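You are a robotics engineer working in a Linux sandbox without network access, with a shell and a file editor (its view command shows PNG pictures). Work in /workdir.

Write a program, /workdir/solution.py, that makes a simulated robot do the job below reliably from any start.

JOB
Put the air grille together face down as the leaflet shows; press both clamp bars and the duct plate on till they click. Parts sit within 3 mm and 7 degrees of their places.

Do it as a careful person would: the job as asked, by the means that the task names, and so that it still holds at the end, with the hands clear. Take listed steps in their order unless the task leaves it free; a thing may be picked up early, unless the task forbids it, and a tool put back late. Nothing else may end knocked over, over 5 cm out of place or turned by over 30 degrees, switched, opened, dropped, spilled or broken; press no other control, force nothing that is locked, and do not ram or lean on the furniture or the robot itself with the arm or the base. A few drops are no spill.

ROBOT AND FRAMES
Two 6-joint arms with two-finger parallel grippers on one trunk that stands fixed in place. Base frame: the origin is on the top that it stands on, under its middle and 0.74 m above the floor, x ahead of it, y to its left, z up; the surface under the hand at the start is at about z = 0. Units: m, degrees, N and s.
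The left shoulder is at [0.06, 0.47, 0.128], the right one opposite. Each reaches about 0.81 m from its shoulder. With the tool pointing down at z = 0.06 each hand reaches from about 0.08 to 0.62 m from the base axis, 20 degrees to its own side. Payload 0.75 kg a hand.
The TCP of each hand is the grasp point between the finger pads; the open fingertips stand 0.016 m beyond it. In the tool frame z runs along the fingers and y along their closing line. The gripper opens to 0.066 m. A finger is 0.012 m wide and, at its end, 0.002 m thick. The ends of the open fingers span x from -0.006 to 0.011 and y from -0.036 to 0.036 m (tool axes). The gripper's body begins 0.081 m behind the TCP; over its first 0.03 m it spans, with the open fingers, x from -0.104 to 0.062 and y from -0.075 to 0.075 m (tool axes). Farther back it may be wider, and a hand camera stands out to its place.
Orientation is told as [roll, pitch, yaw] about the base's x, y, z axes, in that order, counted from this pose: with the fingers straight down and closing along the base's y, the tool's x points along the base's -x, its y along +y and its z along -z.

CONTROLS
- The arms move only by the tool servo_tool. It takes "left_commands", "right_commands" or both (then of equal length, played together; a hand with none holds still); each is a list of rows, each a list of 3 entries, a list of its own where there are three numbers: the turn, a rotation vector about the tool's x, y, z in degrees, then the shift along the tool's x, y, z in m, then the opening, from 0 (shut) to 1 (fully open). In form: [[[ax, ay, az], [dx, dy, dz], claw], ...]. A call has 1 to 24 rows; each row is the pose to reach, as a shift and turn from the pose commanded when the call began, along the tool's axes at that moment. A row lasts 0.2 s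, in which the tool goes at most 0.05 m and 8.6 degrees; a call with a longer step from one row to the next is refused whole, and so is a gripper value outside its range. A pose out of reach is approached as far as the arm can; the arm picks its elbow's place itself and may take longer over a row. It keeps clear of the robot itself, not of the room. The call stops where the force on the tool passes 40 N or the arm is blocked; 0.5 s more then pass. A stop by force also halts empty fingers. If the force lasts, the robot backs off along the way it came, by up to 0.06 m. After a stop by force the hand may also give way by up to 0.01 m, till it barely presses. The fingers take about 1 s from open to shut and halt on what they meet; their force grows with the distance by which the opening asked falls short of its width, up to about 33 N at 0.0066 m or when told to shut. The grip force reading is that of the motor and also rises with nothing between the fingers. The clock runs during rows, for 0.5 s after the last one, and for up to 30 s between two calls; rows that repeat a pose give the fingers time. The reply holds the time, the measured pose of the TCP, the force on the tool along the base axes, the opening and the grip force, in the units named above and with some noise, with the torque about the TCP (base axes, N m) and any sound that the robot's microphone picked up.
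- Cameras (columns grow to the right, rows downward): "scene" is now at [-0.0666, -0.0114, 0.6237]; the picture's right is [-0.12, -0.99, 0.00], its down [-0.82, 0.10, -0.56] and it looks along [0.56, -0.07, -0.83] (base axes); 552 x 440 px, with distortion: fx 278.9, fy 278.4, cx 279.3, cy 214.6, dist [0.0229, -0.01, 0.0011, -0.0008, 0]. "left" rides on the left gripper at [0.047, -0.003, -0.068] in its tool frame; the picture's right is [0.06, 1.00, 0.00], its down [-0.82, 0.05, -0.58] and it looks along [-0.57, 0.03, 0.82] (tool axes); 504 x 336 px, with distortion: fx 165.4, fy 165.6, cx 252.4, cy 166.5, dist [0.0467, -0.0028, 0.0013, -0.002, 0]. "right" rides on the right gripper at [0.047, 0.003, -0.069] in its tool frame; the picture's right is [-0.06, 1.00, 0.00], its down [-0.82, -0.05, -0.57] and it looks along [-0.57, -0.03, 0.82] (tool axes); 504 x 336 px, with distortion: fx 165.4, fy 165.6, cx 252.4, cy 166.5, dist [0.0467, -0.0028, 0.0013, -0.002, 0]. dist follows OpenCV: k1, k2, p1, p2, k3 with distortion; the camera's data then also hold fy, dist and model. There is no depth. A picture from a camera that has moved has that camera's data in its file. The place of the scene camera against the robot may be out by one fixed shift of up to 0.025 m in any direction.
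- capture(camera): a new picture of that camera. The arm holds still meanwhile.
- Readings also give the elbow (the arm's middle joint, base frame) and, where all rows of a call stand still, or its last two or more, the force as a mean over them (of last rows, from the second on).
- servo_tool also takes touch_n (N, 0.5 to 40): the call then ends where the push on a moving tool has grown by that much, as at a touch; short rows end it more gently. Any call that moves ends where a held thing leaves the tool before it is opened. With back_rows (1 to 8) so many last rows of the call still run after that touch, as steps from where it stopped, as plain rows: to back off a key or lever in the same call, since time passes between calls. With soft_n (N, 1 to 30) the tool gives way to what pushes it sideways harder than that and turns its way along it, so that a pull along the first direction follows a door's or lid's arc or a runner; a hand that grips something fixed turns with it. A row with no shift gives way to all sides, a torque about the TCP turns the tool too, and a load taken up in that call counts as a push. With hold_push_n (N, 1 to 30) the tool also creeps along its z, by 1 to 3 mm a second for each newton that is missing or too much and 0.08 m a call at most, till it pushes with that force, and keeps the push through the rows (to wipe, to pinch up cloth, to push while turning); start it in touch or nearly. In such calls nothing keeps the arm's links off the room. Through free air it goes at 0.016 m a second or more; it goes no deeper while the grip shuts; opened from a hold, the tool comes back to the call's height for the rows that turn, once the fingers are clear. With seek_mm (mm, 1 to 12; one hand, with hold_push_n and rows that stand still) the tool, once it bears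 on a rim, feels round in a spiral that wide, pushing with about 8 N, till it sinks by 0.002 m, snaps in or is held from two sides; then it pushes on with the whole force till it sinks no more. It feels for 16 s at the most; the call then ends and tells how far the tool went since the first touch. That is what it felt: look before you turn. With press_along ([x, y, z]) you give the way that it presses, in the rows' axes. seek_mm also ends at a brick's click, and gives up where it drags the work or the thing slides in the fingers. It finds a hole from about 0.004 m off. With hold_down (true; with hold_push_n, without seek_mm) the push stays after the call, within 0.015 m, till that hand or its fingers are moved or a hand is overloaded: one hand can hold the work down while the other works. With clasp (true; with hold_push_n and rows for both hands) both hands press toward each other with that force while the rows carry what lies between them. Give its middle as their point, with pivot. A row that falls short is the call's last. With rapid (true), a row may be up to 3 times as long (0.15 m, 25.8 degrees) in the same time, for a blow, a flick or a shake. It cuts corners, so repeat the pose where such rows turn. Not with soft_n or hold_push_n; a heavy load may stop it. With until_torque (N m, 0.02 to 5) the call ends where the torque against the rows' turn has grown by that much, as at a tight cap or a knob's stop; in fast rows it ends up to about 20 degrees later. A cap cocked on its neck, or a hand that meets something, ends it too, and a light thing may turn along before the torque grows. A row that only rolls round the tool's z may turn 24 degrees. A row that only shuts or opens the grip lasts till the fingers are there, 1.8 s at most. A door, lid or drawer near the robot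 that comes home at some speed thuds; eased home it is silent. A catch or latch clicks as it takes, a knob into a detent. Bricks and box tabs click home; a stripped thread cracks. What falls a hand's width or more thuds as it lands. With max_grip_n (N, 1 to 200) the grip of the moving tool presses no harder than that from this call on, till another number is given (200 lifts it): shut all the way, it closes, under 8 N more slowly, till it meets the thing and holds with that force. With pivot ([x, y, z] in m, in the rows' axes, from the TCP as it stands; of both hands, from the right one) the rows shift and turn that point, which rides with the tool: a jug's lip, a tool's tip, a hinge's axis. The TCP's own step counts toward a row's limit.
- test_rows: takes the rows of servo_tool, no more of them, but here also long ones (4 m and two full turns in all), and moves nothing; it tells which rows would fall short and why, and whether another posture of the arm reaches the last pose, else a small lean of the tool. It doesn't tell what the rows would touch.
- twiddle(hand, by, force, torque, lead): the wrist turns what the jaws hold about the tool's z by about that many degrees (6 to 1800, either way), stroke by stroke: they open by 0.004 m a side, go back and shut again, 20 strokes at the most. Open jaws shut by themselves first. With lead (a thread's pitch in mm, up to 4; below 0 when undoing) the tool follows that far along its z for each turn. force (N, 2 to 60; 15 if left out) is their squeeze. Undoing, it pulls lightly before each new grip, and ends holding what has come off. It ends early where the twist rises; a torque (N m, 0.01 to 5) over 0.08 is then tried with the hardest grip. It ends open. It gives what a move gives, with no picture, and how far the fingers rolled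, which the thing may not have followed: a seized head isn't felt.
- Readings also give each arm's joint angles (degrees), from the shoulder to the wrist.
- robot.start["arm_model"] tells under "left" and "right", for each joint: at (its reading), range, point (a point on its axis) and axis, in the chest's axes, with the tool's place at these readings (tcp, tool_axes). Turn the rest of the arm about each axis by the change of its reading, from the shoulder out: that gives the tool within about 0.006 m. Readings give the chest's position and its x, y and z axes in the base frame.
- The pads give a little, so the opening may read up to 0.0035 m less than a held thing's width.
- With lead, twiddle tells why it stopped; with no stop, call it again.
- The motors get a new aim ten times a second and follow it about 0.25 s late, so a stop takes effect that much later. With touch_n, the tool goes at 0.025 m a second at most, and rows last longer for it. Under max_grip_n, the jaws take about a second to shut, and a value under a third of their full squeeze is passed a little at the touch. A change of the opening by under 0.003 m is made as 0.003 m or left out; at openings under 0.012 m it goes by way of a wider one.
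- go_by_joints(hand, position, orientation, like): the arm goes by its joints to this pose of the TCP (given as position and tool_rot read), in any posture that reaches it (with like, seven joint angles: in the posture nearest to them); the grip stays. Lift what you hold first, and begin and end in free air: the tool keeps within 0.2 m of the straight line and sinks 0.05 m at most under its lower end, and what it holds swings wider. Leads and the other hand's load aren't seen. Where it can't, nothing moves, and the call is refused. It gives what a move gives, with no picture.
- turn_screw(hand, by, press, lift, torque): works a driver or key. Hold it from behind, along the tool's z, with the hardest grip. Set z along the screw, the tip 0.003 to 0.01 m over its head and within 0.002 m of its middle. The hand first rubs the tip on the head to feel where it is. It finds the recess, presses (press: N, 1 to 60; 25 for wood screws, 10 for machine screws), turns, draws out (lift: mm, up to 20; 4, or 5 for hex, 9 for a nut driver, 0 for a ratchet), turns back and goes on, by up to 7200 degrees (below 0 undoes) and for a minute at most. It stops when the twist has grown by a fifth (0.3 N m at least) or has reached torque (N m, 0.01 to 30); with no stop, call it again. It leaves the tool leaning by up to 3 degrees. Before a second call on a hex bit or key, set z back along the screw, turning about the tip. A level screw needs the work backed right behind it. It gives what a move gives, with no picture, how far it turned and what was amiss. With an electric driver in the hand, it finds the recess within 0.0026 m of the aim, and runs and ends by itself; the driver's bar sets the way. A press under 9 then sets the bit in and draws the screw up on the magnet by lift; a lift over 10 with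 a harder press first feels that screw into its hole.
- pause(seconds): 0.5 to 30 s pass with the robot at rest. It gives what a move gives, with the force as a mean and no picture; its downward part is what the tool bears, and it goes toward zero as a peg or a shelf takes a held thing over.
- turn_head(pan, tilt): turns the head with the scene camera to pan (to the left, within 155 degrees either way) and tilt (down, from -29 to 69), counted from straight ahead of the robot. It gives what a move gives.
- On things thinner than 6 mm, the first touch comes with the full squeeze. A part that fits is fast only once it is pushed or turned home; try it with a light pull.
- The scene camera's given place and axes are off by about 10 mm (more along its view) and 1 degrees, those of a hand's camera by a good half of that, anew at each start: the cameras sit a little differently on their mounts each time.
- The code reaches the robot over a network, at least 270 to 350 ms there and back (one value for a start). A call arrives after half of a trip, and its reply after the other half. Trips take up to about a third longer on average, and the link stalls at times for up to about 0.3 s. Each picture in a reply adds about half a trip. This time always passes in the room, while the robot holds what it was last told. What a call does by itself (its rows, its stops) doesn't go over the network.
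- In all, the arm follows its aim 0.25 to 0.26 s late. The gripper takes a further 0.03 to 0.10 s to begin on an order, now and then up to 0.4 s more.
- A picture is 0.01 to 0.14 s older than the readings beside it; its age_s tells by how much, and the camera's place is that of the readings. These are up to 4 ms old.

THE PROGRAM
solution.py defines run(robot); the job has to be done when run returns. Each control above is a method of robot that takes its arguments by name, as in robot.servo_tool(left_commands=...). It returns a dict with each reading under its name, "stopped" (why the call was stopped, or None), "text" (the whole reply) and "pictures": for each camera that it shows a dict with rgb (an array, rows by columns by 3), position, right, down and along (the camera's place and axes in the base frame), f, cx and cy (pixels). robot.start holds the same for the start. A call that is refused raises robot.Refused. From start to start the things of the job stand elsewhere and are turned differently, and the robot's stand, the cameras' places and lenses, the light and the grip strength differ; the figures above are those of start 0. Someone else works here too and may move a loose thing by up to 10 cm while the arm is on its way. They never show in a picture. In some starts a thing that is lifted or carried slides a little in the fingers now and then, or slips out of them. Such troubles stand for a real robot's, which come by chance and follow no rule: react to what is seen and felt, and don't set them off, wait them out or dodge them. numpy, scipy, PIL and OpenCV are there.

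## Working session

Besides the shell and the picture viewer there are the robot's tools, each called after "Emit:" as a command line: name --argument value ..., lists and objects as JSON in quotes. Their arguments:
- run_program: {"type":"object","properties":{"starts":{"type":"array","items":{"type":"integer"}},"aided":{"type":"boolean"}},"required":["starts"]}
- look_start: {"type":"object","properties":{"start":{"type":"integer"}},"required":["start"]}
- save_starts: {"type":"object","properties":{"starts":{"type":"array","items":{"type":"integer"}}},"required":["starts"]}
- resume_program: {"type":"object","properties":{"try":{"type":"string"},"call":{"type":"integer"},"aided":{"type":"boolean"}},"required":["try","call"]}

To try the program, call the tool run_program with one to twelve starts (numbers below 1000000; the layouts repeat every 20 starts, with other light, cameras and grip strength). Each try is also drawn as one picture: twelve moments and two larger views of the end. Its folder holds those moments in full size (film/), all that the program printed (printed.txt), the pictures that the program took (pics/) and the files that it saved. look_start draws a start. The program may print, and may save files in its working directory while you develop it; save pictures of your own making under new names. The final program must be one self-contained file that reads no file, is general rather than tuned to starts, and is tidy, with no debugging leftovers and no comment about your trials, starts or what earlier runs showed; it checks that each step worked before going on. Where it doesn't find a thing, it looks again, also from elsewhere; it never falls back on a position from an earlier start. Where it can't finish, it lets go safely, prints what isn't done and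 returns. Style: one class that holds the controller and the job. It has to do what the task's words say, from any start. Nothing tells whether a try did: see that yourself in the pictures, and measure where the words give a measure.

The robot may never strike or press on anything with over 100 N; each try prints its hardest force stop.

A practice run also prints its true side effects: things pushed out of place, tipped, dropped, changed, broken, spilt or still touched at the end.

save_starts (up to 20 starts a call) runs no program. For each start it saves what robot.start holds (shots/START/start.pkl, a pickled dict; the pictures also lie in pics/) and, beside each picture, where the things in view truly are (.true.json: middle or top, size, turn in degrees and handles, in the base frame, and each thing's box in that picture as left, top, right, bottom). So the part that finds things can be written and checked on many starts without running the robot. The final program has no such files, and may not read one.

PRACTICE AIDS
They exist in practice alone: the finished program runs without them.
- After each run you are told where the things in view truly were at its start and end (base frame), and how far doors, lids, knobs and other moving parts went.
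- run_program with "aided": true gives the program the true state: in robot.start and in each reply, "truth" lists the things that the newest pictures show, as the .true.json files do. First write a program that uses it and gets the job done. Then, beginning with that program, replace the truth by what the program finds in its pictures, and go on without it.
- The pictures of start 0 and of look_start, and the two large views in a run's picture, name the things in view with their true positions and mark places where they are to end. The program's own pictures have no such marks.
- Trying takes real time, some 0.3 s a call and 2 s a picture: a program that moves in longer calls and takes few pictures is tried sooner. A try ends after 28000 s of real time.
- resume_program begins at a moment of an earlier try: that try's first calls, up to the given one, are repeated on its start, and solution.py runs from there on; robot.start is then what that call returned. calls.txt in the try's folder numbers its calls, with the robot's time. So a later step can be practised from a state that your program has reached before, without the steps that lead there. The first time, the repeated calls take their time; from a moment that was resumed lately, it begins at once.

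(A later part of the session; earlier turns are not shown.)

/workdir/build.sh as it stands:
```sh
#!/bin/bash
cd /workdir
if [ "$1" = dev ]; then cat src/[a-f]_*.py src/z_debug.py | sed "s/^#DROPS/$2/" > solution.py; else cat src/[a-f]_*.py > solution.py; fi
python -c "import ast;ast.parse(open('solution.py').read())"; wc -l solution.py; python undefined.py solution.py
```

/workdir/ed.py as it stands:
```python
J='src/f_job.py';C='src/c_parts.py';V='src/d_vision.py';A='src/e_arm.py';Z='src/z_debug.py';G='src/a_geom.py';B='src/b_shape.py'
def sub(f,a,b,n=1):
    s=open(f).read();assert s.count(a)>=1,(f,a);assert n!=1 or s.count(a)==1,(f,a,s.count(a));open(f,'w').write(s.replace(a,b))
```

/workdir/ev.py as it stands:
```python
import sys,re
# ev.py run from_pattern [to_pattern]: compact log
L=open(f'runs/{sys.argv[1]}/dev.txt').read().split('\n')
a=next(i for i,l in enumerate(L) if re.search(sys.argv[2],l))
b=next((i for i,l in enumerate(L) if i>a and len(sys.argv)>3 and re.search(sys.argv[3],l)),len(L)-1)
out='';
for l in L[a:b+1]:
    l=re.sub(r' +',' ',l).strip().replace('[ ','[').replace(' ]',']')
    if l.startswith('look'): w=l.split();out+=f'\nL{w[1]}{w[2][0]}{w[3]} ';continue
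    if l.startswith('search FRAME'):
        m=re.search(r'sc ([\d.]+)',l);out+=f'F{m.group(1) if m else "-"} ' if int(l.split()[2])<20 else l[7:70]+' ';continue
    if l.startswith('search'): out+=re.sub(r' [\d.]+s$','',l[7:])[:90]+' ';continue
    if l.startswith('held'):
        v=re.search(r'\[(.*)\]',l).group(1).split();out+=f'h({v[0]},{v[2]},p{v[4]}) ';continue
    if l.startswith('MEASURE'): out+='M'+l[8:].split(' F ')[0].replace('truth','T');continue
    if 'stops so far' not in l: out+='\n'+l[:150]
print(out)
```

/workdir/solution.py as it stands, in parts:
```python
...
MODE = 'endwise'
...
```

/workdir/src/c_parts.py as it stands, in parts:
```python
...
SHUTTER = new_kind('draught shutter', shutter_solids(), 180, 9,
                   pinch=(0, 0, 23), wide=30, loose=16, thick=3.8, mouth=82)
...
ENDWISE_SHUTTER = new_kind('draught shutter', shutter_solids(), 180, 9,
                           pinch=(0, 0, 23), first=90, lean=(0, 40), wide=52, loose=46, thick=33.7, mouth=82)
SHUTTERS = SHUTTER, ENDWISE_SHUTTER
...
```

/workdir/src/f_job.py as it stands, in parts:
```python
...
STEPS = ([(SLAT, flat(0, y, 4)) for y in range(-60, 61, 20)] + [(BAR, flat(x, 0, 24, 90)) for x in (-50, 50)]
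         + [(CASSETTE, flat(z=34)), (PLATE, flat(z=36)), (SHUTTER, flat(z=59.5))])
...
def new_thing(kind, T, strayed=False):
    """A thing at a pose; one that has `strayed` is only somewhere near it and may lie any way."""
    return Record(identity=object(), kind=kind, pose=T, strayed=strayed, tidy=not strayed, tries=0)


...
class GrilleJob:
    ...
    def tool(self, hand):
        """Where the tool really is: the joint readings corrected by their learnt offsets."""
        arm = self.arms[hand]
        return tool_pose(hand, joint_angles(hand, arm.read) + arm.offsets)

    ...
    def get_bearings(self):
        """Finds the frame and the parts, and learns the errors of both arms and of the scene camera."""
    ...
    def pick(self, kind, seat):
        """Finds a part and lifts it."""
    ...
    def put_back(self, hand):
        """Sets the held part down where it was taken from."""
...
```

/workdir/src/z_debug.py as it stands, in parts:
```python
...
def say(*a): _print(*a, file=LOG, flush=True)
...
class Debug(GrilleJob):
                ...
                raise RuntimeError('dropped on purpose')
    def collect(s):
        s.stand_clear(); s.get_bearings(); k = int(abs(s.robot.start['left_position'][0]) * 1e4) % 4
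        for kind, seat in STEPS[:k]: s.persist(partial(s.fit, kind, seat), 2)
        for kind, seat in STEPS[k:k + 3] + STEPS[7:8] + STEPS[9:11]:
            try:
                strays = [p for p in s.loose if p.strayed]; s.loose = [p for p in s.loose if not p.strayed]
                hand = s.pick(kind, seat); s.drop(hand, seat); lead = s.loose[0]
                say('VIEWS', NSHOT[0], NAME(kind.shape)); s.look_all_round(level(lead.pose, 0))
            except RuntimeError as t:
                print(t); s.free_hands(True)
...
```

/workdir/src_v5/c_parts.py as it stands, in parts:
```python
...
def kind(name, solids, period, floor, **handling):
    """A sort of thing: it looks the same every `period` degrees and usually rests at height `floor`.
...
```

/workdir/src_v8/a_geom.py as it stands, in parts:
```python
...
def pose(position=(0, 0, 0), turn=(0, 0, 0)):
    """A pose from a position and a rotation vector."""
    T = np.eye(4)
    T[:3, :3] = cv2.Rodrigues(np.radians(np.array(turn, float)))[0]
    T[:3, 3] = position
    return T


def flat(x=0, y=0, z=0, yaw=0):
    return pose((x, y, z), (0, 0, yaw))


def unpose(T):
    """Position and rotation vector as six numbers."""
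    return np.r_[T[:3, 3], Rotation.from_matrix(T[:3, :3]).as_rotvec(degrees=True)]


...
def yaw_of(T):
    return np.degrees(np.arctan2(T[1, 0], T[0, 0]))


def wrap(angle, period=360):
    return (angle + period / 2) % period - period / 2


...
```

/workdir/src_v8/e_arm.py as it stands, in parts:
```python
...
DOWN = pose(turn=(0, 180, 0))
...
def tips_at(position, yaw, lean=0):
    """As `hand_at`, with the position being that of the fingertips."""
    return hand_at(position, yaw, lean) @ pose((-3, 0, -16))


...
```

Emit:
run_program --starts '[403,406,407,409,401]' --aided true

```text
start 403: the program ran to its end; ended at 956 s after 441 calls; force stops 0; side effects: none; picture: runs/037_start403/film.png
truly, at the start (base frame, m): grille frame middle [0.295, 0.017, 0.022], turned 2.0 degrees; grille slat middle [0.225, 0.27, 0.019], turned -90.0 degrees; grille slat middle [0.253, 0.27, 0.019], turned -90.0 degrees; grille slat middle [0.281, 0.27, 0.019], turned -90.0 degrees; grille slat middle [0.309, 0.27, 0.019], turned -90.0 degrees; grille slat middle [0.337, 0.27, 0.019], turned -90.0 degrees; grille slat middle [0.365, 0.27, 0.019], turned -90.0 degrees; grille slat middle [0.393, 0.27, 0.019], turned -90.0 degrees; filter cassette middle [0.227, -0.236, 0.021], turned -75.0 degrees; draught shutter middle [0.569, 0.324, 0.026], turned 94.0 degrees; clamp bar middle [0.427, 0.27, 0.014], turned 0.0 degrees; clamp bar middle [0.459, 0.27, 0.014], turned 0.0 degrees; duct plate middle [0.487, -0.222, 0.032], turned -90.0 degrees; grille filter board middle [0.392, -0.221, 0.005], turned -90.0 degrees; grille slat board middle [0.38, 0.27, 0.009], turned -90.0 degrees; air grille leaflet middle [0.679, 0.023, 0.133], turned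 -90.0 degrees
truly, at the end (base frame, m): grille frame middle [0.3, 0.009, 0.022], turned 2.0 degrees; draught shutter middle [0.299, 0.01, 0.079], turned 2.0 degrees; duct plate middle [0.3, 0.009, 0.059], turned -88.0 degrees; grille slat board middle [0.382, 0.27, 0.009], turned -90.0 degrees; grille filter board middle [0.392, -0.221, 0.005], turned -90.0 degrees
The grille is assembled.

start 406: the program ran to its end; ended at 1041 s after 466 calls; force stops 0; side effects: none; picture: runs/037_start406/film.png
truly, at the start (base frame, m): grille frame middle [0.38, -0.033, 0.022], turned -170.0 degrees; grille slat middle [0.22, 0.218, 0.019], turned -88.0 degrees; grille slat middle [0.248, 0.219, 0.019], turned -88.0 degrees; grille slat middle [0.276, 0.22, 0.019], turned -88.0 degrees; grille slat middle [0.304, 0.221, 0.019], turned -88.0 degrees; grille slat middle [0.332, 0.221, 0.019], turned -88.0 degrees; grille slat middle [0.36, 0.222, 0.019], turned -88.0 degrees; grille slat middle [0.388, 0.223, 0.019], turned -88.0 degrees; filter cassette middle [0.227, -0.291, 0.021], turned 175.0 degrees; draught shutter middle [0.56, 0.296, 0.027], turned 132.0 degrees; clamp bar middle [0.422, 0.224, 0.014], turned 2.0 degrees; clamp bar middle [0.454, 0.225, 0.014], turned 2.0 degrees; duct plate middle [0.485, -0.275, 0.032], turned -90.0 degrees; grille slat board middle [0.375, 0.223, 0.009], turned -88.0 degrees; grille filter board middle [0.39, -0.275, 0.005], turned -90.0 degrees; air grille leaflet middle [0.676, -0.03, 0.133], turned -90.0 degrees
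truly, at the end (base frame, m): grille frame middle [0.321, -0.031, 0.022], turned 175.0 degrees; draught shutter middle [0.321, -0.032, 0.079], turned -4.0 degrees; duct plate middle [0.321, -0.031, 0.059], turned -95.0 degrees; grille filter board middle [0.39, -0.275, 0.005], turned -90.0 degrees; grille slat board middle [0.376, 0.223, 0.009], turned -88.0 degrees
the frame is not where it was
the slat did not go in
The grille is assembled.

start 407: the program ran to its end; ended at 1207 s after 521 calls; force stops 0; side effects: none; picture: runs/037_start407/film.png
truly, at the start (base frame, m): grille frame middle [0.312, 0.051, 0.022], turned -100.0 degrees; grille slat middle [0.225, 0.32, 0.019], turned -90.0 degrees; grille slat middle [0.253, 0.32, 0.019], turned -90.0 degrees; grille slat middle [0.281, 0.32, 0.019], turned -90.0 degrees; grille slat middle [0.309, 0.32, 0.019], turned -90.0 degrees; grille slat middle [0.337, 0.32, 0.019], turned -90.0 degrees; grille slat middle [0.365, 0.32, 0.019], turned -90.0 degrees; grille slat middle [0.393, 0.32, 0.019], turned -90.0 degrees; filter cassette middle [0.269, -0.188, 0.021], turned -100.0 degrees; draught shutter middle [0.571, 0.345, 0.026], turned 129.0 degrees; clamp bar middle [0.427, 0.32, 0.014], turned 0.0 degrees; clamp bar middle [0.459, 0.32, 0.014], turned 0.0 degrees; duct plate middle [0.494, -0.206, 0.032], turned -89.0 degrees; grille filter board middle [0.399, -0.208, 0.005], turned -89.0 degrees; grille slat board middle [0.38, 0.32, 0.009], turned -90.0 degrees; air grille leaflet middle [0.681, 0.042, 0.133], turned -89.0 degrees
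truly, at the end (base frame, m): grille frame middle [0.318, 0.045, 0.022], turned -100.0 degrees; draught shutter middle [0.319, 0.044, 0.079], turned 80.0 degrees; duct plate middle [0.318, 0.045, 0.059], turned -10.0 degrees; grille slat board middle [0.381, 0.32, 0.009], turned -90.0 degrees; grille filter board middle [0.399, -0.208, 0.005], turned -89.0 degrees
stopped in row 5 (left hand): the held thing left the tool; the comman
the slat catches on the rim
stopped in row 5 (left hand): the held thing left the tool; the comman
The grille is assembled.

start 409: the program ran to its end; ended at 818 s after 372 calls; force stops 0; side effects: none; picture: runs/037_start409/film.png
truly, at the start (base frame, m): grille frame middle [0.217, 0.023, 0.022], turned -91.0 degrees; grille slat middle [0.113, 0.258, 0.019], turned -85.0 degrees; grille slat middle [0.141, 0.261, 0.019], turned -85.0 degrees; grille slat middle [0.169, 0.263, 0.019], turned -85.0 degrees; grille slat middle [0.197, 0.265, 0.019], turned -85.0 degrees; grille slat middle [0.225, 0.268, 0.019], turned -85.0 degrees; grille slat middle [0.253, 0.27, 0.019], turned -85.0 degrees; grille slat middle [0.281, 0.272, 0.019], turned -85.0 degrees; filter cassette middle [0.14, -0.187, 0.021], turned 171.0 degrees; draught shutter middle [0.429, 0.351, 0.028], turned -89.0 degrees; clamp bar middle [0.315, 0.275, 0.014], turned 5.0 degrees; clamp bar middle [0.422, 0.2, 0.014], turned 161.0 degrees; duct plate middle [0.356, -0.321, 0.032], turned -96.0 degrees; grille slat board middle [0.268, 0.271, 0.009], turned -85.0 degrees; grille filter board middle [0.29, -0.225, 0.005], turned -90.0 degrees; air grille leaflet middle [0.576, 0.02, 0.133], turned -90.0 degrees
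truly, at the end (base frame, m): grille frame middle [0.219, 0.021, 0.022], turned -91.0 degrees; draught shutter middle [0.219, 0.02, 0.079], turned -91.0 degrees; duct plate middle [0.219, 0.021, 0.059], turned -92.0 degrees; grille slat board middle [0.268, 0.271, 0.009], turned -85.0 degrees; grille filter board middle [0.29, -0.225, 0.005], turned -90.0 degrees
The grille is assembled.

start 401: the program ran to its end; ended at 1182 s after 539 calls; force stops 0; side effects: none; picture: runs/037_start401/film.png
truly, at the start (base frame, m): grille frame middle [0.37, 0.02, 0.022], turned 2.0 degrees; grille slat middle [0.219, 0.288, 0.019], turned -95.0 degrees; grille slat middle [0.247, 0.285, 0.019], turned -95.0 degrees; grille slat middle [0.275, 0.283, 0.019], turned -95.0 degrees; grille slat middle [0.303, 0.28, 0.019], turned -95.0 degrees; grille slat middle [0.331, 0.278, 0.019], turned -95.0 degrees; grille slat middle [0.359, 0.276, 0.019], turned -95.0 degrees; grille slat middle [0.387, 0.273, 0.019], turned -95.0 degrees; filter cassette middle [0.25, -0.293, 0.021], turned -179.0 degrees; draught shutter middle [0.523, 0.301, 0.028], turned 2.0 degrees; clamp bar middle [0.42, 0.27, 0.014], turned -5.0 degrees; clamp bar middle [0.468, 0.136, 0.005], turned -95.0 degrees; duct plate middle [0.485, -0.225, 0.032], turned -90.0 degrees; grille slat board middle [0.374, 0.274, 0.009], turned -95.0 degrees; grille filter board middle [0.39, -0.225, 0.005], turned -90.0 degrees; air grille leaflet middle [0.676, 0.02, 0.133], turned -90.0 degrees
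truly, at the end (base frame, m): grille frame middle [0.386, 0.004, 0.022], turned 4.0 degrees; draught shutter middle [0.385, 0.005, 0.079], turned 4.0 degrees; duct plate middle [0.386, 0.004, 0.059], turned -176.0 degrees; grille slat board middle [0.374, 0.274, 0.009], turned -95.0 degrees; grille filter board middle [0.39, -0.225, 0.005], turned -90.0 degrees
the clamp bar did not go in
The grille is assembled.
```

```bash
cd /workdir; python chk.py 037; for s in 403 406 407 409 401; do echo "== $s"; f=$(ls runs/037_start$s/dev.txt runs/037_start$s/*/dev.txt 2>/dev/null | head -1); awk '/PLAN.*SHUTTER/{p=1} p' $f | grep -v "look \|search" | cut -c1-170 | head -22; done
```

```text
037_start401 slat7 1.6/0/0 bar2 0.5/0/0 cas1 1.0/0/0 pl1 0.0/0/0 sh1 1.5/0/0 snaps 3 pops 0 thud 0 hunts 0 troubles 1 ['ENDWISE_SHUTTER 20 sc 0.86 d [ 3.4 20.7  3.9 -1.1 -0.1 -5.8] [0.71] 0.5s', 'ENDWISE_SHUTTER 11 lean 10 at [517.6 305.   12.9  -1.1  -0.2   1.7] tidy True', 'ENDWISE_SHUTTER 6 sc 0.80 d [-1.6  0.8 -0.7  0.1  0.5  0.1] [] 0.3s', 'ENDWISE_SHUTTER 1 sc 0.84 d [-0.3  0.9  1.2 -0.7  0.3  0.8] [] 0.5s', 'END 12 calls 539 time 1182.0 rss 384']
037_start403 slat7 1.7/0/0 bar2 0.3/0/0 cas1 1.0/0/0 pl1 0.0/0/0 sh1 1.5/0/0 snaps 3 pops 0 thud 0 hunts 1 troubles 0 ['ENDWISE_SHUTTER 20 sc 0.12 d [-12.6 -21.7 -11.8  -3.5   8.2  -6.1] [0.11] 0.5s', 'ENDWISE_SHUTTER 120 sc 0.67 d [-22.2 -38.5   8.2 -11.6   4.6 -39.8] [0.56, 0.55] 16.9s', 'ENDWISE_SHUTTER [575.7 325.7  26.8] yaw -85 tilt 12 truth [571. 323.  26.] yaw 94.0 tilt 13', 'ENDWISE_SHUTTER 20 sc 0.77 d [-0.4 -0.3 -1.8 -0.   0.4  0.3] [0.66] 0.5s', 'ENDWISE_SHUTTER 11 lean 15 at [571.  325.9   6.5  -9.3   9.7 -84.7] tidy False', 'ENDWISE_SHUTTER 6 sc 0.73 d [ 0.4  0.3  1.9 -0.3  0.   0.1] [] 0.3s', 'ENDWISE_SHUTTER 1 sc 0.78 d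 [ 0.2 -0.2  1.1  0.9 -0.4 -0.1] [] 0.6s', 'END 12 calls 441 time 956.3 rss 542']
037_start406 slat7 1.1/0/0 bar2 1.0/0/0 cas1 1.0/0/0 pl1 0.0/0/0 sh1 1.1/1/0 snaps 3 pops 0 thud 0 hunts 1 troubles 2 ['ENDWISE_SHUTTER 20 sc 0.71 d [ 16.7   4.1   0.2 -10.1   7.4  15.1] [0.62] 0.5s', 'ENDWISE_SHUTTER 11 lean 20 at [559.7 293.5   9.2  -5.   11.9 -46.8] tidy True', 'ENDWISE_SHUTTER 6 sc 0.69 d [-0.4 -0.6 -0.1 -0.1  0.5 -0.1] [] 0.3s', 'ENDWISE_SHUTTER 1 sc 0.84 d [ 0.   0.8  0.7  1.3 -0.   0.7] [] 0.5s', 'END 12 calls 466 time 1040.6 rss 398']
037_start407 slat7 0.6/0/0 bar2 0.8/0/0 cas1 0.0/0/0 pl1 0.0/0/0 sh1 1.5/0/0 snaps 3 pops 0 thud 0 hunts 3 troubles 3 ['ENDWISE_SHUTTER 20 sc 0.87 d [-15.  -15.8   0.1  -9.2   6.6  10.1] [0.71] 0.5s', 'ENDWISE_SHUTTER 11 lean 10 at [563.4 356.5   9.1  -4.9  10.6 -49. ] tidy True', 'ENDWISE_SHUTTER 6 sc 0.80 d [-0.7 -0.4  0.1  0.1  0.3  0.1] [] 0.3s', 'ENDWISE_SHUTTER 120 sc 0.52 d [ 1.   0.5 60.9 -0.1 -1.3 -0.3] [0.38, 0.37] 21.9s', 'ENDWISE_SHUTTER [320.1  50.3  79.8] yaw -99 tilt 1 truth [318.  45.  79.] yaw 81.0 tilt 0', 'ENDWISE_SHUTTER 20 sc 0.91 d [-0.3  0.4  1.5  0.1  0.6  0.6] [0.71] 1.7s', 'ENDWISE_SHUTTER 11 lean 0 at [320.4  50.2  62.4  -0.6  -0.5 -98. ] tidy False', 'ENDWISE_SHUTTER 6 sc 0.88 d [-0.1 -0.1 -0.2  0.2 -0.2 -0.1] [] 0.6s', 'ENDWISE_SHUTTER 1 sc 0.88 d [ 0.6  0.2  1.7  0.3 -0.9 -0.2] [] 0.6s', 'END 12 calls 521 time 1207.0 rss 581']
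037_start409 slat7 1.0/1/0 bar2 0.1/0/0 cas1 0.0/1/0 pl1 0.0/1/0 sh1 1.1/0/0 snaps 3 pops 0 thud 0 hunts 1 troubles 0 ['ENDWISE_SHUTTER 20 sc 0.15 d [13.3 19.8 -5.  -6.   1.8  7.7] [0.12] 0.5s', 'ENDWISE_SHUTTER 120 sc 0.53 d [14.2 34.2 11.2  1.4  0.7 -4.9] [0.47, 0.46] 18.8s', 'ENDWISE_SHUTTER [449.5 343.5  30.2] yaw -91 tilt 2 truth [429. 351.  28.] yaw -89.0 tilt 0', 'ENDWISE_SHUTTER 20 sc 0.84 d [-1.7 -0.3  1.  -0.9 -1.7  0.8] [0.68] 0.4s', 'ENDWISE_SHUTTER 11 lean 0 at [449.7 345.4  12.2  -0.4  -1.2 -90.6] tidy False', 'ENDWISE_SHUTTER 6 sc 0.81 d [-0.5 -0.1 -1.   0.  -0.   0. ] [] 0.3s', 'ENDWISE_SHUTTER 1 sc 0.86 d [ 0.6 -0.2  1.3 -0.2 -0.2  0.3] [] 0.6s', 'END 12 calls 372 time 818.2 rss 526']
== 403
PLAN left ENDWISE_SHUTTER 11 lean 15 at [571.  325.9   6.5  -9.3   9.7 -84.7] tidy False
  grip left 0 -> 34.8 #421 33.3
   held d [-0.3  1.6 -0.7  0.1  0.5  0.5]
   MEASURE [ 2.5 11.8 41.1 -0.4  0.8  0.3] truth [ 3.4 11.9 41.5] yaw 0 tilt 2 F [-3.5, 4.7, -2.2]
   held d [-0.  -0.   0.1 -0.  -0.  -0.2]
   MEASURE [-0.4 -0.3 30.   0.1  0.  -0.3] truth [ 0.  -0.  30.5] yaw 0 tilt 1 F [-0.2, -0.9, -0.1]
   held d [-0.2  0.3 -0.2  0.5  0.3  0.1]
   MEASURE [ 0.4 -0.6  1.1  0.4  0.6  0.2] truth [ 1.  -1.   1.5] yaw 0 tilt 1 F [0.0, -0.9, 0.0]
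  grip left 46 -> 45.8 #434 0.0
   CHECK draught shutter [ 0.2 -0.2  1.1  0.9 -0.4 -0.1] truth [ 1.  -1.   0.5] yaw 0 tilt 0 True
>> free_hands [] {'let_go': True} #437
TROUBLE The grille is assembled.
END 12 calls 441 time 956.3 rss 542
== 406
PLAN left ENDWISE_SHUTTER 11 lean 20 at [559.7 293.5   9.2  -5.   11.9 -46.8] tidy True
  grip left 0 -> 34.7 #440 32.6
   held d [ 0.2 -0.4  0.2 -0.5 -0.1 -1.1]
   MEASURE [ 2.   9.7 45.  -1.1  0.4 -3.5] truth [ 2.1 10.2 44.5] yaw -3 tilt 2 F [0.6, -0.3, -0.9]
   held d [ 0.4 -0.7  0.7 -0.5 -0.7 -0.8]
   MEASURE [ 1.2 -2.5 25.7 -0.8 -1.  -1. ] truth [ 0.1 -1.  23.5] yaw 1 tilt 1 F [-3.0, 5.5, -1.5]
   held d [-0.2  0.3 -0.3  0.2  0.5  0.4]
   MEASURE [-0.7 -0.4 25.1  0.1  0.5  0.6] truth [-1.  -0.1 23.5] yaw 2 tilt 1 F [2.9, -3.4, 0.9]
   held d [-0.2  0.4 -0.6  0.2  0.1  1.7]
   MEASURE [0.4 1.  2.  0.4 0.2 1.5] truth [-0.1  1.   0.5] yaw 1 tilt 0 F [-0.5, 1.2, 1.1]
  grip left 46 -> 45.8 #459 0.0
   CHECK draught shutter [ 0.   0.8  0.7  1.3 -0.   0.7] truth [-0.1  1.   0.5] yaw 1 tilt 0 True
>> free_hands [] {'let_go': True} #462
TROUBLE The grille is assembled.
END 12 calls 466 time 1040.6 rss 398
== 407
PLAN left ENDWISE_SHUTTER 11 lean 10 at [563.4 356.5   9.1  -4.9  10.6 -49. ] tidy True
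  grip left 0 -> 34.9 #477 32.6
   held d [ 0.  -0.2 -1.4 -0.6 -0.4 -0.8]
   MEASURE [ 2.2 10.2 41.4 -0.6  0.5 -2.2] truth [ 3.2 10.7 41.5] yaw -2 tilt 1 F [0.7, -2.9, 0.6]
   held d [-0.  -0.   0.  -0.  -0.1  0. ]
   MEASURE [-0.1 -0.8 25.8 -0.2  0.1  0. ] truth [ 0.2 -1.  25.5] yaw 0 tilt 1 F [0.0, -2.6, -0.2]
  #484 servo_tool !! ['stopped in row 5 (left hand): the held thing left the tool; the commanded pose is now the measured one'] {}
TROUBLE stopped in row 5 (left hand): the held thing left the tool; the commanded pose is now the measured one
>> free_hands [] {'let_go': False} #484
>> find_frame [] {} #487
>> HUNT True ENDWISE_SHUTTER [320.1  50.3  79.8] yaw -99 tilt 1 truth [318.  45.  79.] yaw 81.0 tilt 0
PLAN left ENDWISE_SHUTTER 11 lean 0 at [320.4  50.2  62.4  -0.6  -0.5 -98. ] tidy False
  grip left 0 -> 34.9 #504 32.8
   held d [-0.1  1.  -1.   0.7  0.2  0.3]
   MEASURE [-0.9 11.6 37.9  0.7  0.2  0.4] truth [-0.1 12.2 37.5] yaw 0 tilt 1 F [-1.5, 4.0, -1.8]
   held d [ 0.   0.  -0.   0.  -0.1  0.1]
   MEASURE [ 0.3  0.2 29.3 -0.2 -0.1  0.1] truth [ 1.   0.2 28.5] yaw 0 tilt 1 F [3.2, -4.2, 1.1]
   held d [-0.1 -0.  -0.1 -0.2  0.3  0. ]
   MEASURE [ 0.2  1.4  1.4 -0.2  0.4  0. ] truth [0.6 2.1 1.5] yaw 0 tilt 1 F [2.2, -2.9, 3.2]
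  grip left 46 -> 45.8 #514 0.0
   CHECK draught shutter [ 0.6  0.2  1.7  0.3 -0.9 -0.2] truth [0.8 1.2 0.5] yaw 0 tilt 0 True
>> free_hands [] {'let_go': True} #517
== 409
PLAN left ENDWISE_SHUTTER 11 lean 0 at [449.7 345.4  12.2  -0.4  -1.2 -90.6] tidy False
  grip left 0 -> 34.7 #354 33.3
   held d [-0.  -0.3 -0.9  0.4 -0.2 -0.4]
   MEASURE [ 0.6  8.7 40.5  0.5  1.  -0.9] truth [ 1.9  8.  40.5] yaw -1 tilt 2 F [0.0, -0.7, -0.9]
   held d [ 0.   0.  -0.1 -0.  -0.  -0. ]
   MEASURE [-0.6  0.2 29.1 -0.1  0.1 -0.1] truth [ 0.   0.  28.5] yaw 0 tilt 1 F [0.4, 1.6, -1.6]
   held d [-0.1  0.   0.1 -0.   0.2  0.1]
   MEASURE [ 0.6 -0.   1.4 -0.1  0.2  0.1] truth [1.  0.  1.5] yaw 0 tilt 1 F [0.0, -2.8, 0.6]
  grip left 46 -> 45.8 #365 0.1
   CHECK draught shutter [ 0.6 -0.2  1.3 -0.2 -0.2  0.3] truth [1.  0.  0.5] yaw 0 tilt 0 True
>> free_hands [] {'let_go': True} #368
TROUBLE The grille is assembled.
END 12 calls 372 time 818.2 rss 526
== 401
PLAN left ENDWISE_SHUTTER 11 lean 10 at [517.6 305.   12.9  -1.1  -0.2   1.7] tidy True
  grip left 0 -> 34.7 #519 32.5
   held d [ 0.3 -0.4 -0.4  0.1 -0.4 -0.2]
   MEASURE [ -1.3 -13.8  43.5   0.1  -0.7   0.4] truth [ -2.  -13.9  43.5] yaw 0 tilt 1 F [-7.1, 8.9, -2.7]
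   held d [ 0.  -0.  -0.  -0.1 -0.1  0. ]
   MEASURE [-0.1  0.3 26.1  0.1  0.1 -0.1] truth [-1.   0.1 25.5] yaw 0 tilt 1 F [-0.2, 1.1, -1.2]
   held d [-0.1 -0.1 -0.  -0.3 -0.   0.3]
   MEASURE [-0.6  1.9  1.5  0.1 -0.4  0.2] truth [-0.9  1.1  1.5] yaw 0 tilt 1 F [-1.2, 2.2, -0.7]
  grip left 46 -> 45.9 #532 0.0
   CHECK draught shutter [-0.3  0.9  1.2 -0.7  0.3  0.8] truth [-0.9  1.1  0.5] yaw 0 tilt 0 True
>> free_hands [] {'let_go': True} #535
TROUBLE The grille is assembled.
END 12 calls 539 time 1182.0 rss 384
```

```bash
cd /workdir && cat ctx.py; grep -n "HUNT\|TROUBLE" runs/037_start40[36]/dev.txt | cut -c1-220
```

```text
import sys,re,subprocess
# ctx.py RUN pattern before after : compact log round the first trouble matching pattern
L=open(f'runs/{sys.argv[1]}/dev.txt').read().split('\n');look=0
for l in L:
    if l.startswith('  look'): look=int(l.split()[1])
    if re.search(sys.argv[2],l): break
b,a=int(sys.argv[3]),int(sys.argv[4])
print(subprocess.run(['python','ev.py',sys.argv[1],f'look {max(look-b,0)} ',f'look {look+a+1} '],capture_output=True,text=True).stdout)
runs/037_start403/dev.txt:391:>> HUNT True ENDWISE_SHUTTER [575.7 325.7  26.8] yaw -85 tilt 12 truth [571. 323.  26.] yaw 94.0 tilt 13
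runs/037_start403/dev.txt:416:TROUBLE The grille is assembled.
runs/037_start406/dev.txt:34:TROUBLE the frame is not where it was
runs/037_start406/dev.txt:105:TROUBLE the slat did not go in
runs/037_start406/dev.txt:345:>> HUNT True BAR [425.1 222.3  15.4] yaw 92 tilt 3 truth [423. 224.  14.] yaw 2.0 tilt 0
runs/037_start406/dev.txt:461:TROUBLE The grille is assembled.
```

```bash
cd /workdir && sed -n 22,36p runs/037_start406/dev.txt | cut -c1-170; echo ...; sed -n 80,125p runs/037_start406/dev.txt | grep -v "  look" | cut -c1-170; echo; n=$(grep -n "did not go in" runs/037_start401/dev.txt | head -1 | cut -d: -f1); sed -n "$((n-28)),$((n+26))p" runs/037_start401/dev.txt | grep -v "  look" | cut -c1-170
```

```text
   search RACK 55 sc 0.77 d [10.9 10.2  0.6 -0.2  0.8 -0.1] [0.66, 0.65] 1.2s
  look 8 left #22 t=83.8 real=104
   search RACK 35 sc 0.77 d [ 0.   2.1  0.1  0.5 -0.1  0. ] [0.7, 0.69] 1.2s
offsets left [ 0.4  0.  -0.1 -0.3 -0.8 -5.2] True
   search BAR 400 sc 0.73 d [ 92.4 233.2  -1.6  -0.4   0.1  92.6] [0.71, 0.52] 2.5s
   search PLATE 400 sc 0.65 d [ 131.7 -274.5   -4.7    0.4   -0.9    0.7] [0.43, 0.38] 3.9s
   search SHUTTER 400 sc 0.54 d [198.2 306.4  -1.   -0.8   1.  -62.2] [0.46, 0.33] 3.1s
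  look 9 right #25 t=103.2 real=135
   search FRAME 9 sc 0.60 d [-0.6 -0.7  0.3  0.3 -0.1 -2.2] [] 0.8s
PLAN right FRAME 0 lean 0 at [379.5 -35.2   0.3   0.4  -0.1   7.7] tidy True
  look 10 right #27 t=108.5 real=139
   search FRAME 6 sc 0.05 d [ 1.2  2.4  0.3 -0.1 -0.   0.1] [] 0.3s
TROUBLE the frame is not where it was
>> free_hands [] {'let_go': False} #27
>> find_frame [] {} #30
...
   search FRAME 9 sc 0.66 d [-0.  -2.6  0.1 -0.1  0.2  0.4] [0.3] 0.6s
   search SLAT 1 sc 0.87 d [ 0.  -0.2 -0.1 -0.2 -0.1 -0.4] [] 0.1s
   CHECK slat [ 0.  -0.2 -0.1 -0.2 -0.1 -0.4] truth [-0.6 -0.   0. ] yaw -0 tilt 0 True
   search SLAT 12 sc 0.83 d [ 1.5 -1.8 -1.5  0.1 -0.3 -0.3] [0.71] 0.3s
PLAN left SLAT 1 lean 20 at [250.2 215.2   7.5   0.    0.  -88.5] tidy True
   search SLAT 6 sc 0.69 d [-2.6 -0.3  3.4 -0.1  0.2  0.2] [] 0.3s
  grip left 0 -> 1.8 #89 33.1
   search FRAME 12 sc 0.66 d [-0.1 -0.  -0.2  0.1  0.3  0. ] [] 0.6s
   held d [-3.5 -0.   0.   0.   0.  -0. ]
   MEASURE [ 6.7  1.7 60.3 -0.2  0.2  0.3] truth [11.9  1.5 54. ] yaw 1 tilt 5 F [1.4, -0.6, -0.8]
   search FRAME 5 sc 0.60 d [ 0.3  0.2 -0.1  0.   0.3  0.2] [] 0.4s
   held d [-0. -0.  0.  0. -0. -0.]
   MEASURE [ 0.2 -0.  42.   0.1  0.  -0.3] truth [ 6.1 -0.6 40. ] yaw -0 tilt 1 F [4.9, -9.3, 1.9]
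   search FRAME 5 sc 0.58 d [ 0.1 -0.3 -0.3  0.2  0.3 -0.1] [] 0.5s
   held d [ 0. -0.  0. -0. -0. -0.]
   MEASURE [-1.3  0.5 31.8  0.   0.1  0.1] truth [ 5.   0.3 33. ] yaw 1 tilt 6 F [-1.6, 3.7, -0.8]
   search FRAME 5 sc 0.47 d [ 0.6 -0.6  0.4  0.1  0.3  0.3] [] 0.5s
   held d [  1.7   0.   10.2  -0.  -16.2  -0. ]
   MEASURE [  1.8  -0.6  20.5  -0.5 -16.9  -0.2] truth [ 4.4 -0.8 18. ] yaw -1 tilt 16 F [1.7, -3.6, 7.8]
TROUBLE the slat did not go in
>> free_hands [] {'let_go': False} #107
>> find_frame [] {} #110
   search FRAME 120 sc 0.71 d [-0.4 -0.5  0.7  0.4 -0.1 -2.6] [0.54, 0.5] 4.3s
   search FRAME 9 sc 0.70 d [ 0.   0.   0.   0.3 -0.1  0. ] [] 0.6s
PLAN right FRAME 1 lean 0 at [386.5 -33.2   0.7   0.3  -0.1 -11.7] tidy True
   search FRAME 6 sc 0.59 d [-1.3 -1.4 -0.7  0.4 -0.2 -0.1] [] 0.6s
  grip right 0 -> 3.7 #120 32.9
  grip right 20 -> 19.7 #122 0.1
   search FRAME 15 sc 0.68 d [ 1.5  2.4  1.1  0.3 -0.1 -0.1] [0.5] 0.8s
   search FRAME 12 sc 0.69 d [ 1.1 -1.1 -0.6  0.2  0.   2.3] [0.34] 0.5s
   held d [-1.3  0.  -5.2 -0.   8.5 -0. ]
   MEASURE [ 3.8  6.1 53.9  0.3  8.3 -2.4] truth [ 8.9  6.7 50. ] yaw -2 tilt 8 F [1.0, -1.9, 1.1]
   search FRAME 5 sc 0.59 d [-0.3 -0.3  0.  -0.   0.5 -0. ] [] 0.5s
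   held d [ 0.1  0.   0.5  0.  -0.8  0. ]

   MEASURE [ 0.4 -1.1 12.3  0.3  1.  -0.1] truth [-0.5 -1.9 14. ] yaw 0 tilt 178 F [-4.8, 6.1, -0.8]
   search FRAME 5 sc 0.64 d [ 0.1  0.3  0.9 -0.   0.4 -0.1] [] 0.5s
   held d [ 0.  -0.   0.2  0.  -0.3  0. ]
   MEASURE [ 0.4  0.1 -0.2  0.  -0.1 -0.2] truth [-0.4 -0.9  1. ] yaw 0 tilt 179 F [-0.5, 1.6, -1.5]
  grip left 20 -> 19.8 #289 0.0
  grip left 0 -> 10.9 #291 33.0
  pressed [ 3.7 -5.6 -4.2] [-3.8, 3.2, 3.0]
   search FRAME 12 sc 0.76 d [ 3.1 -2.8 -0.5  0.1 -0.2  0.4] [] 0.6s
   held d [-0.3 -0.  -0.2  0.   0.2 -0. ]
   MEASURE [ 7.4 -2.3 38.  -1.   0.4 -0.7] truth [ 4.5 -3.2 41. ] yaw 0 tilt 177 F [-5.6, 5.6, -1.4]
   search FRAME 5 sc 0.75 d [-0.1  0.3  0.7  0.3  0.3 -0.2] [] 0.5s
   held d [-0. -0.  0.  0.  0. -0.]
   MEASURE [ 0.9  0.8 26.2  0.6 -0.3  0.2] truth [-1.4  0.1 29. ] yaw 0 tilt 178 F [0.0, 0.7, 0.7]
   search FRAME 5 sc 0.74 d [-0.3 -0.  -0.1  0.2  0.4 -0.1] [] 0.4s
   held d [ 0.  0.  0.  0.  0. -0.]
   MEASURE [ 0.4  0.9 25.2  0.3  0.1  0.2] truth [-2.4  0.2 27. ] yaw 0 tilt 178 F [0.5, -0.9, -0.7]
   search FRAME 5 sc 0.73 d [0.1 0.1 0.  0.2 0.5 0. ] [] 0.5s
   held d [-0.   0.  -0.3 -0.   0.5 -0. ]
   MEASURE [-0.8 -0.7 13.6  0.   0.7  0.1] truth [-3.4 -0.8 16. ] yaw 0 tilt 177 F [-4.1, 4.4, -1.0]
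   search FRAME 5 sc 0.70 d [-0.2 -0.2 -0.   0.2  0.3  0.1] [] 0.4s
   held d [-0.4  0.  -2.3 -0.   3.7  0. ]
   MEASURE [ 1.4  1.3  5.4  0.3  3.4 -0.2] truth [-1.4  0.1  9. ] yaw 0 tilt 173 F [0.5, -0.4, 2.2]
TROUBLE the clamp bar did not go in
>> free_hands [] {'let_go': False} #318
>> find_frame [] {} #321
   search FRAME 120 sc 0.74 d [-1.1 -2.1  1.3  0.5 -0.8  0.3] [0.59, 0.59] 5.7s
   search FRAME 12 sc 0.76 d [ 1.3  1.9 -0.7  0.3 -0.3 -0.1] [] 0.6s
   held d [-0.2  0.   0.   0.  -0.   0. ]
   MEASURE [11.8 -1.7 39.   0.3  0.6 -0.1] truth [ 9.5 -2.4 43. ] yaw 0 tilt 176 F [1.3, -0.4, -0.7]
   search FRAME 5 sc 0.75 d [-0.   0.5  0.9  0.2  0.4 -0.4] [] 0.5s
   held d [ 0.  0.  0.  0. -0. -0.]
   MEASURE [-0.2  0.1 22.8  0.8  0.1  0.2] truth [-2.4 -0.8 27. ] yaw 0 tilt 177 F [4.8, -5.2, 0.2]
   search FRAME 5 sc 0.72 d [-0.4  0.1  0.   0.3  0.4  0.1] [] 0.4s
   held d [ 0. -0.  0.  0.  0. -0.]
   MEASURE [-0.3 -1.  11.1 -0.2  0.2 -0.3] truth [-2.5 -1.8 15. ] yaw -1 tilt 176 F [1.4, -1.7, 0.1]
   search FRAME 5 sc 0.69 d [ 0.1  0.4 -0.1  0.4  0.3  0.1] [] 0.5s
   held d [-0. -0.  0.  0. -0.  0.]
   MEASURE [ 1.3  0.6  1.5 -0.  -0.3 -0.3] truth [-0.4  0.1  6. ] yaw 0 tilt 177 F [2.8, -2.6, -0.8]
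  grip left 20 -> 19.8 #335 0.1
  grip left 0 -> 10.9 #339 33.0
  pressed [ 3.8 -5.8 -2.3] [-0.5, 0.4, 3.7]
   search FRAME 12 sc 0.76 d [ 4.  -4.4 -0.6  0.2 -0.3  0.7] [] 0.6s
   held d [-0.2  0.   0.  -0.   0.   0. ]
```

```bash
cd /workdir && python - <<'E'
from ed import *
sub(C,"thick=33.7","thick=34.7")
sub(Z,"    def collect(s):\n",'''    def get_bearings(s):
        global SHUTTERS
        super().get_bearings()
        if MODE != 'far': return
        lead = s.loose[-1]; old = lead.pose.copy(); rng = np.random.default_rng(int(abs(s.robot.start['left_position'][0]) * 1e4))
        r, h, d = rng.uniform(605, 632), rng.uniform(-15, -9), rng.choice((55, 75, 90, 110, 125))
        SHUTTERS = SHUTTERS[::-1]
        hand = s.pick(SHUTTER, STEPS[-1][1]); SHUTTERS = SHUTTERS[::-1]
        p = s.arms[hand].held; P = flat(60, 470, 0, h) @ flat(r, 0, 0, d); p.pose = p.home
        grip = tips_at(p.kind.pinch, 0, 0)
        s.arms[hand].held.home = min((P, P @ flat(yaw=180)), key=lambda T: abs(wrap(yaw_of(T @ inv(p.in_hand) @ DOWN) - h)))
        # lean more for the reach: set it down, take it again with the steepest lean
        far = p.home; p.home = flat(old[0, 3] - 5, old[1, 3], 9, yaw_of(far)); p.home[:2, 3] = (s.tool(hand) @ p.in_hand)[:2, 3] - (25, 0)
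        s.put_back(hand); s.loose[0].strayed = False
        lean = ENDWISE_SHUTTER.lean; ENDWISE_SHUTTER.lean = (30, 31); SHUTTERS = SHUTTERS[::-1]
        hand = s.pick(SHUTTER, STEPS[-1][1]); SHUTTERS = SHUTTERS[::-1]; ENDWISE_SHUTTER.lean = lean
        p = s.arms[hand].held; p.home = min((P, P @ flat(yaw=180)), key=lambda T: abs(wrap(yaw_of(T @ inv(p.in_hand) @ DOWN) - h)))
        s.put_back(hand); say('FAR', r, h, d, unpose(s.loose[0].pose))
        s.loose = [q for q in s.loose if q.kind not in SHUTTERS] + [new_thing(SHUTTER, old)] * int(rng.random() < 0.7)
    def collect(s):
''')
E
./build.sh dev "MODE = 'far'"
```

```text
1623 solution.py
undefined []
no attr [] unused methods [] unused globals [] long []
```

Emit:
run_program --starts '[403,406,407,400]' --aided true

```text
start 403: the program ran to its end; ended at 1027 s after 462 calls; force stops 0; side effects: none; picture: runs/038_start403/film.png
truly, at the start (base frame, m): grille frame middle [0.295, 0.017, 0.022], turned 2.0 degrees; grille slat middle [0.225, 0.27, 0.019], turned -90.0 degrees; grille slat middle [0.253, 0.27, 0.019], turned -90.0 degrees; grille slat middle [0.281, 0.27, 0.019], turned -90.0 degrees; grille slat middle [0.309, 0.27, 0.019], turned -90.0 degrees; grille slat middle [0.337, 0.27, 0.019], turned -90.0 degrees; grille slat middle [0.365, 0.27, 0.019], turned -90.0 degrees; grille slat middle [0.393, 0.27, 0.019], turned -90.0 degrees; filter cassette middle [0.227, -0.236, 0.021], turned -75.0 degrees; draught shutter middle [0.569, 0.324, 0.026], turned 94.0 degrees; clamp bar middle [0.427, 0.27, 0.014], turned 0.0 degrees; clamp bar middle [0.459, 0.27, 0.014], turned 0.0 degrees; duct plate middle [0.487, -0.222, 0.032], turned -90.0 degrees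; grille filter board middle [0.392, -0.221, 0.005], turned -90.0 degrees; grille slat board middle [0.38, 0.27, 0.009], turned -90.0 degrees; air grille leaflet middle [0.679, 0.023, 0.133], turned -90.0 degrees
truly, at the end (base frame, m): grille frame middle [0.299, 0.011, 0.022], turned 2.0 degrees; draught shutter middle [0.3, 0.01, 0.079], turned 5.0 degrees; duct plate middle [0.299, 0.011, 0.059], turned -88.0 degrees; grille slat board middle [0.381, 0.27, 0.009], turned -90.0 degrees; grille filter board middle [0.392, -0.221, 0.005], turned -90.0 degrees
The grille is assembled.

start 406: the program ran to its end; ended at 1013 s after 462 calls; force stops 0; side effects: none; picture: runs/038_start406/film.png
truly, at the start (base frame, m): grille frame middle [0.38, -0.033, 0.022], turned -170.0 degrees; grille slat middle [0.22, 0.218, 0.019], turned -88.0 degrees; grille slat middle [0.248, 0.219, 0.019], turned -88.0 degrees; grille slat middle [0.276, 0.22, 0.019], turned -88.0 degrees; grille slat middle [0.304, 0.221, 0.019], turned -88.0 degrees; grille slat middle [0.332, 0.221, 0.019], turned -88.0 degrees; grille slat middle [0.36, 0.222, 0.019], turned -88.0 degrees; grille slat middle [0.388, 0.223, 0.019], turned -88.0 degrees; filter cassette middle [0.227, -0.291, 0.021], turned 175.0 degrees; draught shutter middle [0.56, 0.296, 0.027], turned 132.0 degrees; clamp bar middle [0.422, 0.224, 0.014], turned 2.0 degrees; clamp bar middle [0.454, 0.225, 0.014], turned 2.0 degrees; duct plate middle [0.485, -0.275, 0.032], turned -90.0 degrees; grille slat board middle [0.375, 0.223, 0.009], turned -88.0 degrees; grille filter board middle [0.39, -0.275, 0.005], turned -90.0 degrees; air grille leaflet middle [0.676, -0.03, 0.133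], turned -90.0 degrees
truly, at the end (base frame, m): grille frame middle [0.38, -0.038, 0.022], turned 170.0 degrees; draught shutter middle [0.381, -0.038, 0.079], turned -13.0 degrees; duct plate middle [0.38, -0.038, 0.059], turned -100.0 degrees; grille filter board middle [0.39, -0.275, 0.005], turned -90.0 degrees; grille slat board middle [0.376, 0.223, 0.009], turned -88.0 degrees
The grille is assembled.

start 407: the program ran to its end; ended at 860 s after 402 calls; force stops 0; side effects: none; picture: runs/038_start407/film.png
truly, at the start (base frame, m): grille frame middle [0.312, 0.051, 0.022], turned -100.0 degrees; grille slat middle [0.225, 0.32, 0.019], turned -90.0 degrees; grille slat middle [0.253, 0.32, 0.019], turned -90.0 degrees; grille slat middle [0.281, 0.32, 0.019], turned -90.0 degrees; grille slat middle [0.309, 0.32, 0.019], turned -90.0 degrees; grille slat middle [0.337, 0.32, 0.019], turned -90.0 degrees; grille slat middle [0.365, 0.32, 0.019], turned -90.0 degrees; grille slat middle [0.393, 0.32, 0.019], turned -90.0 degrees; filter cassette middle [0.269, -0.188, 0.021], turned -100.0 degrees; draught shutter middle [0.571, 0.345, 0.026], turned 129.0 degrees; clamp bar middle [0.427, 0.32, 0.014], turned 0.0 degrees; clamp bar middle [0.459, 0.32, 0.014], turned 0.0 degrees; duct plate middle [0.494, -0.206, 0.032], turned -89.0 degrees; grille filter board middle [0.399, -0.208, 0.005], turned -89.0 degrees; grille slat board middle [0.38, 0.32, 0.009], turned -90.0 degrees; air grille leaflet middle [0.681, 0.042, 0.133], turned -89.0 degrees
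truly, at the end (base frame, m): grille frame middle [0.317, 0.045, 0.022], turned -101.0 degrees; draught shutter middle [0.317, 0.046, 0.079], turned 80.0 degrees; duct plate middle [0.317, 0.045, 0.059], turned -11.0 degrees; grille slat board middle [0.38, 0.32, 0.009], turned -90.0 degrees; grille filter board middle [0.399, -0.208, 0.005], turned -89.0 degrees
The grille is assembled.

start 400: the program ran to its end; ended at 1443 s after 510 calls; force stops 0; side effects: none; picture: runs/038_start400/film.png
truly, at the start (base frame, m): grille frame middle [0.335, 0.02, 0.022], turned -84.0 degrees; grille slat middle [0.225, 0.27, 0.019], turned -90.0 degrees; grille slat middle [0.253, 0.27, 0.019], turned -90.0 degrees; grille slat middle [0.281, 0.27, 0.019], turned -90.0 degrees; grille slat middle [0.309, 0.27, 0.019], turned -90.0 degrees; grille slat middle [0.337, 0.27, 0.019], turned -90.0 degrees; grille slat middle [0.365, 0.27, 0.019], turned -90.0 degrees; grille slat middle [0.393, 0.27, 0.019], turned -90.0 degrees; filter cassette middle [0.237, -0.291, 0.021], turned 123.0 degrees; draught shutter middle [0.537, 0.302, 0.028], turned -70.0 degrees; clamp bar middle [0.427, 0.27, 0.014], turned 0.0 degrees; clamp bar middle [0.459, 0.27, 0.014], turned 0.0 degrees; duct plate middle [0.485, -0.225, 0.032], turned -90.0 degrees; grille slat board middle [0.38, 0.27, 0.009], turned -90.0 degrees; grille filter board middle [0.39, -0.225, 0.005], turned -90.0 degrees; air grille leaflet middle [0.676, 0.02, 0.133], turned -90.0 degrees
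truly, at the end (base frame, m): grille frame middle [0.334, 0.02, 0.022], turned -84.0 degrees; grille slat middle [0.199, 0.278, 0.016], turned -88.0 degrees; grille slat middle [0.315, 0.017, 0.014], turned -84.0 degrees; grille slat middle [0.275, 0.012, 0.014], turned -84.0 degrees; grille slat middle [0.295, 0.015, 0.014], turned -84.0 degrees; grille slat middle [0.374, 0.024, 0.014], turned -84.0 degrees; grille slat middle [0.335, 0.02, 0.014], turned -84.0 degrees; grille slat middle [0.355, 0.022, 0.014], turned -84.0 degrees; filter cassette middle [0.237, -0.291, 0.021], turned 123.0 degrees; draught shutter middle [0.658, 0.312, 0.019], turned -69.0 degrees; clamp bar middle [0.389, 0.271, 0.014], turned 2.0 degrees; clamp bar middle [0.421, 0.272, 0.014], turned 2.0 degrees; duct plate middle [0.485, -0.225, 0.032], turned -90.0 degrees; grille slat board middle [0.343, 0.269, 0.009], turned -88.0 degrees; grille filter board middle [0.39, -0.225, 0.005], turned -90.0 degrees
stopped in row 5 (left hand): the held thing left the tool; the comman
the fingers missed the slat
the fingers missed the slat
the fingers missed the slat
stopped in row 6 (left hand): the held thing left the tool; the comman
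the fingers missed the slat
the fingers missed the slat
the fingers missed the slat
the fingers missed the slat
the fingers missed the slat
the fingers missed the slat
the fingers missed the slat
the fingers missed the slat
the fingers missed the slat
the fingers missed the slat
Not fitted: slat, clamp bar, clamp bar, filter cassette, duct plate, d
```

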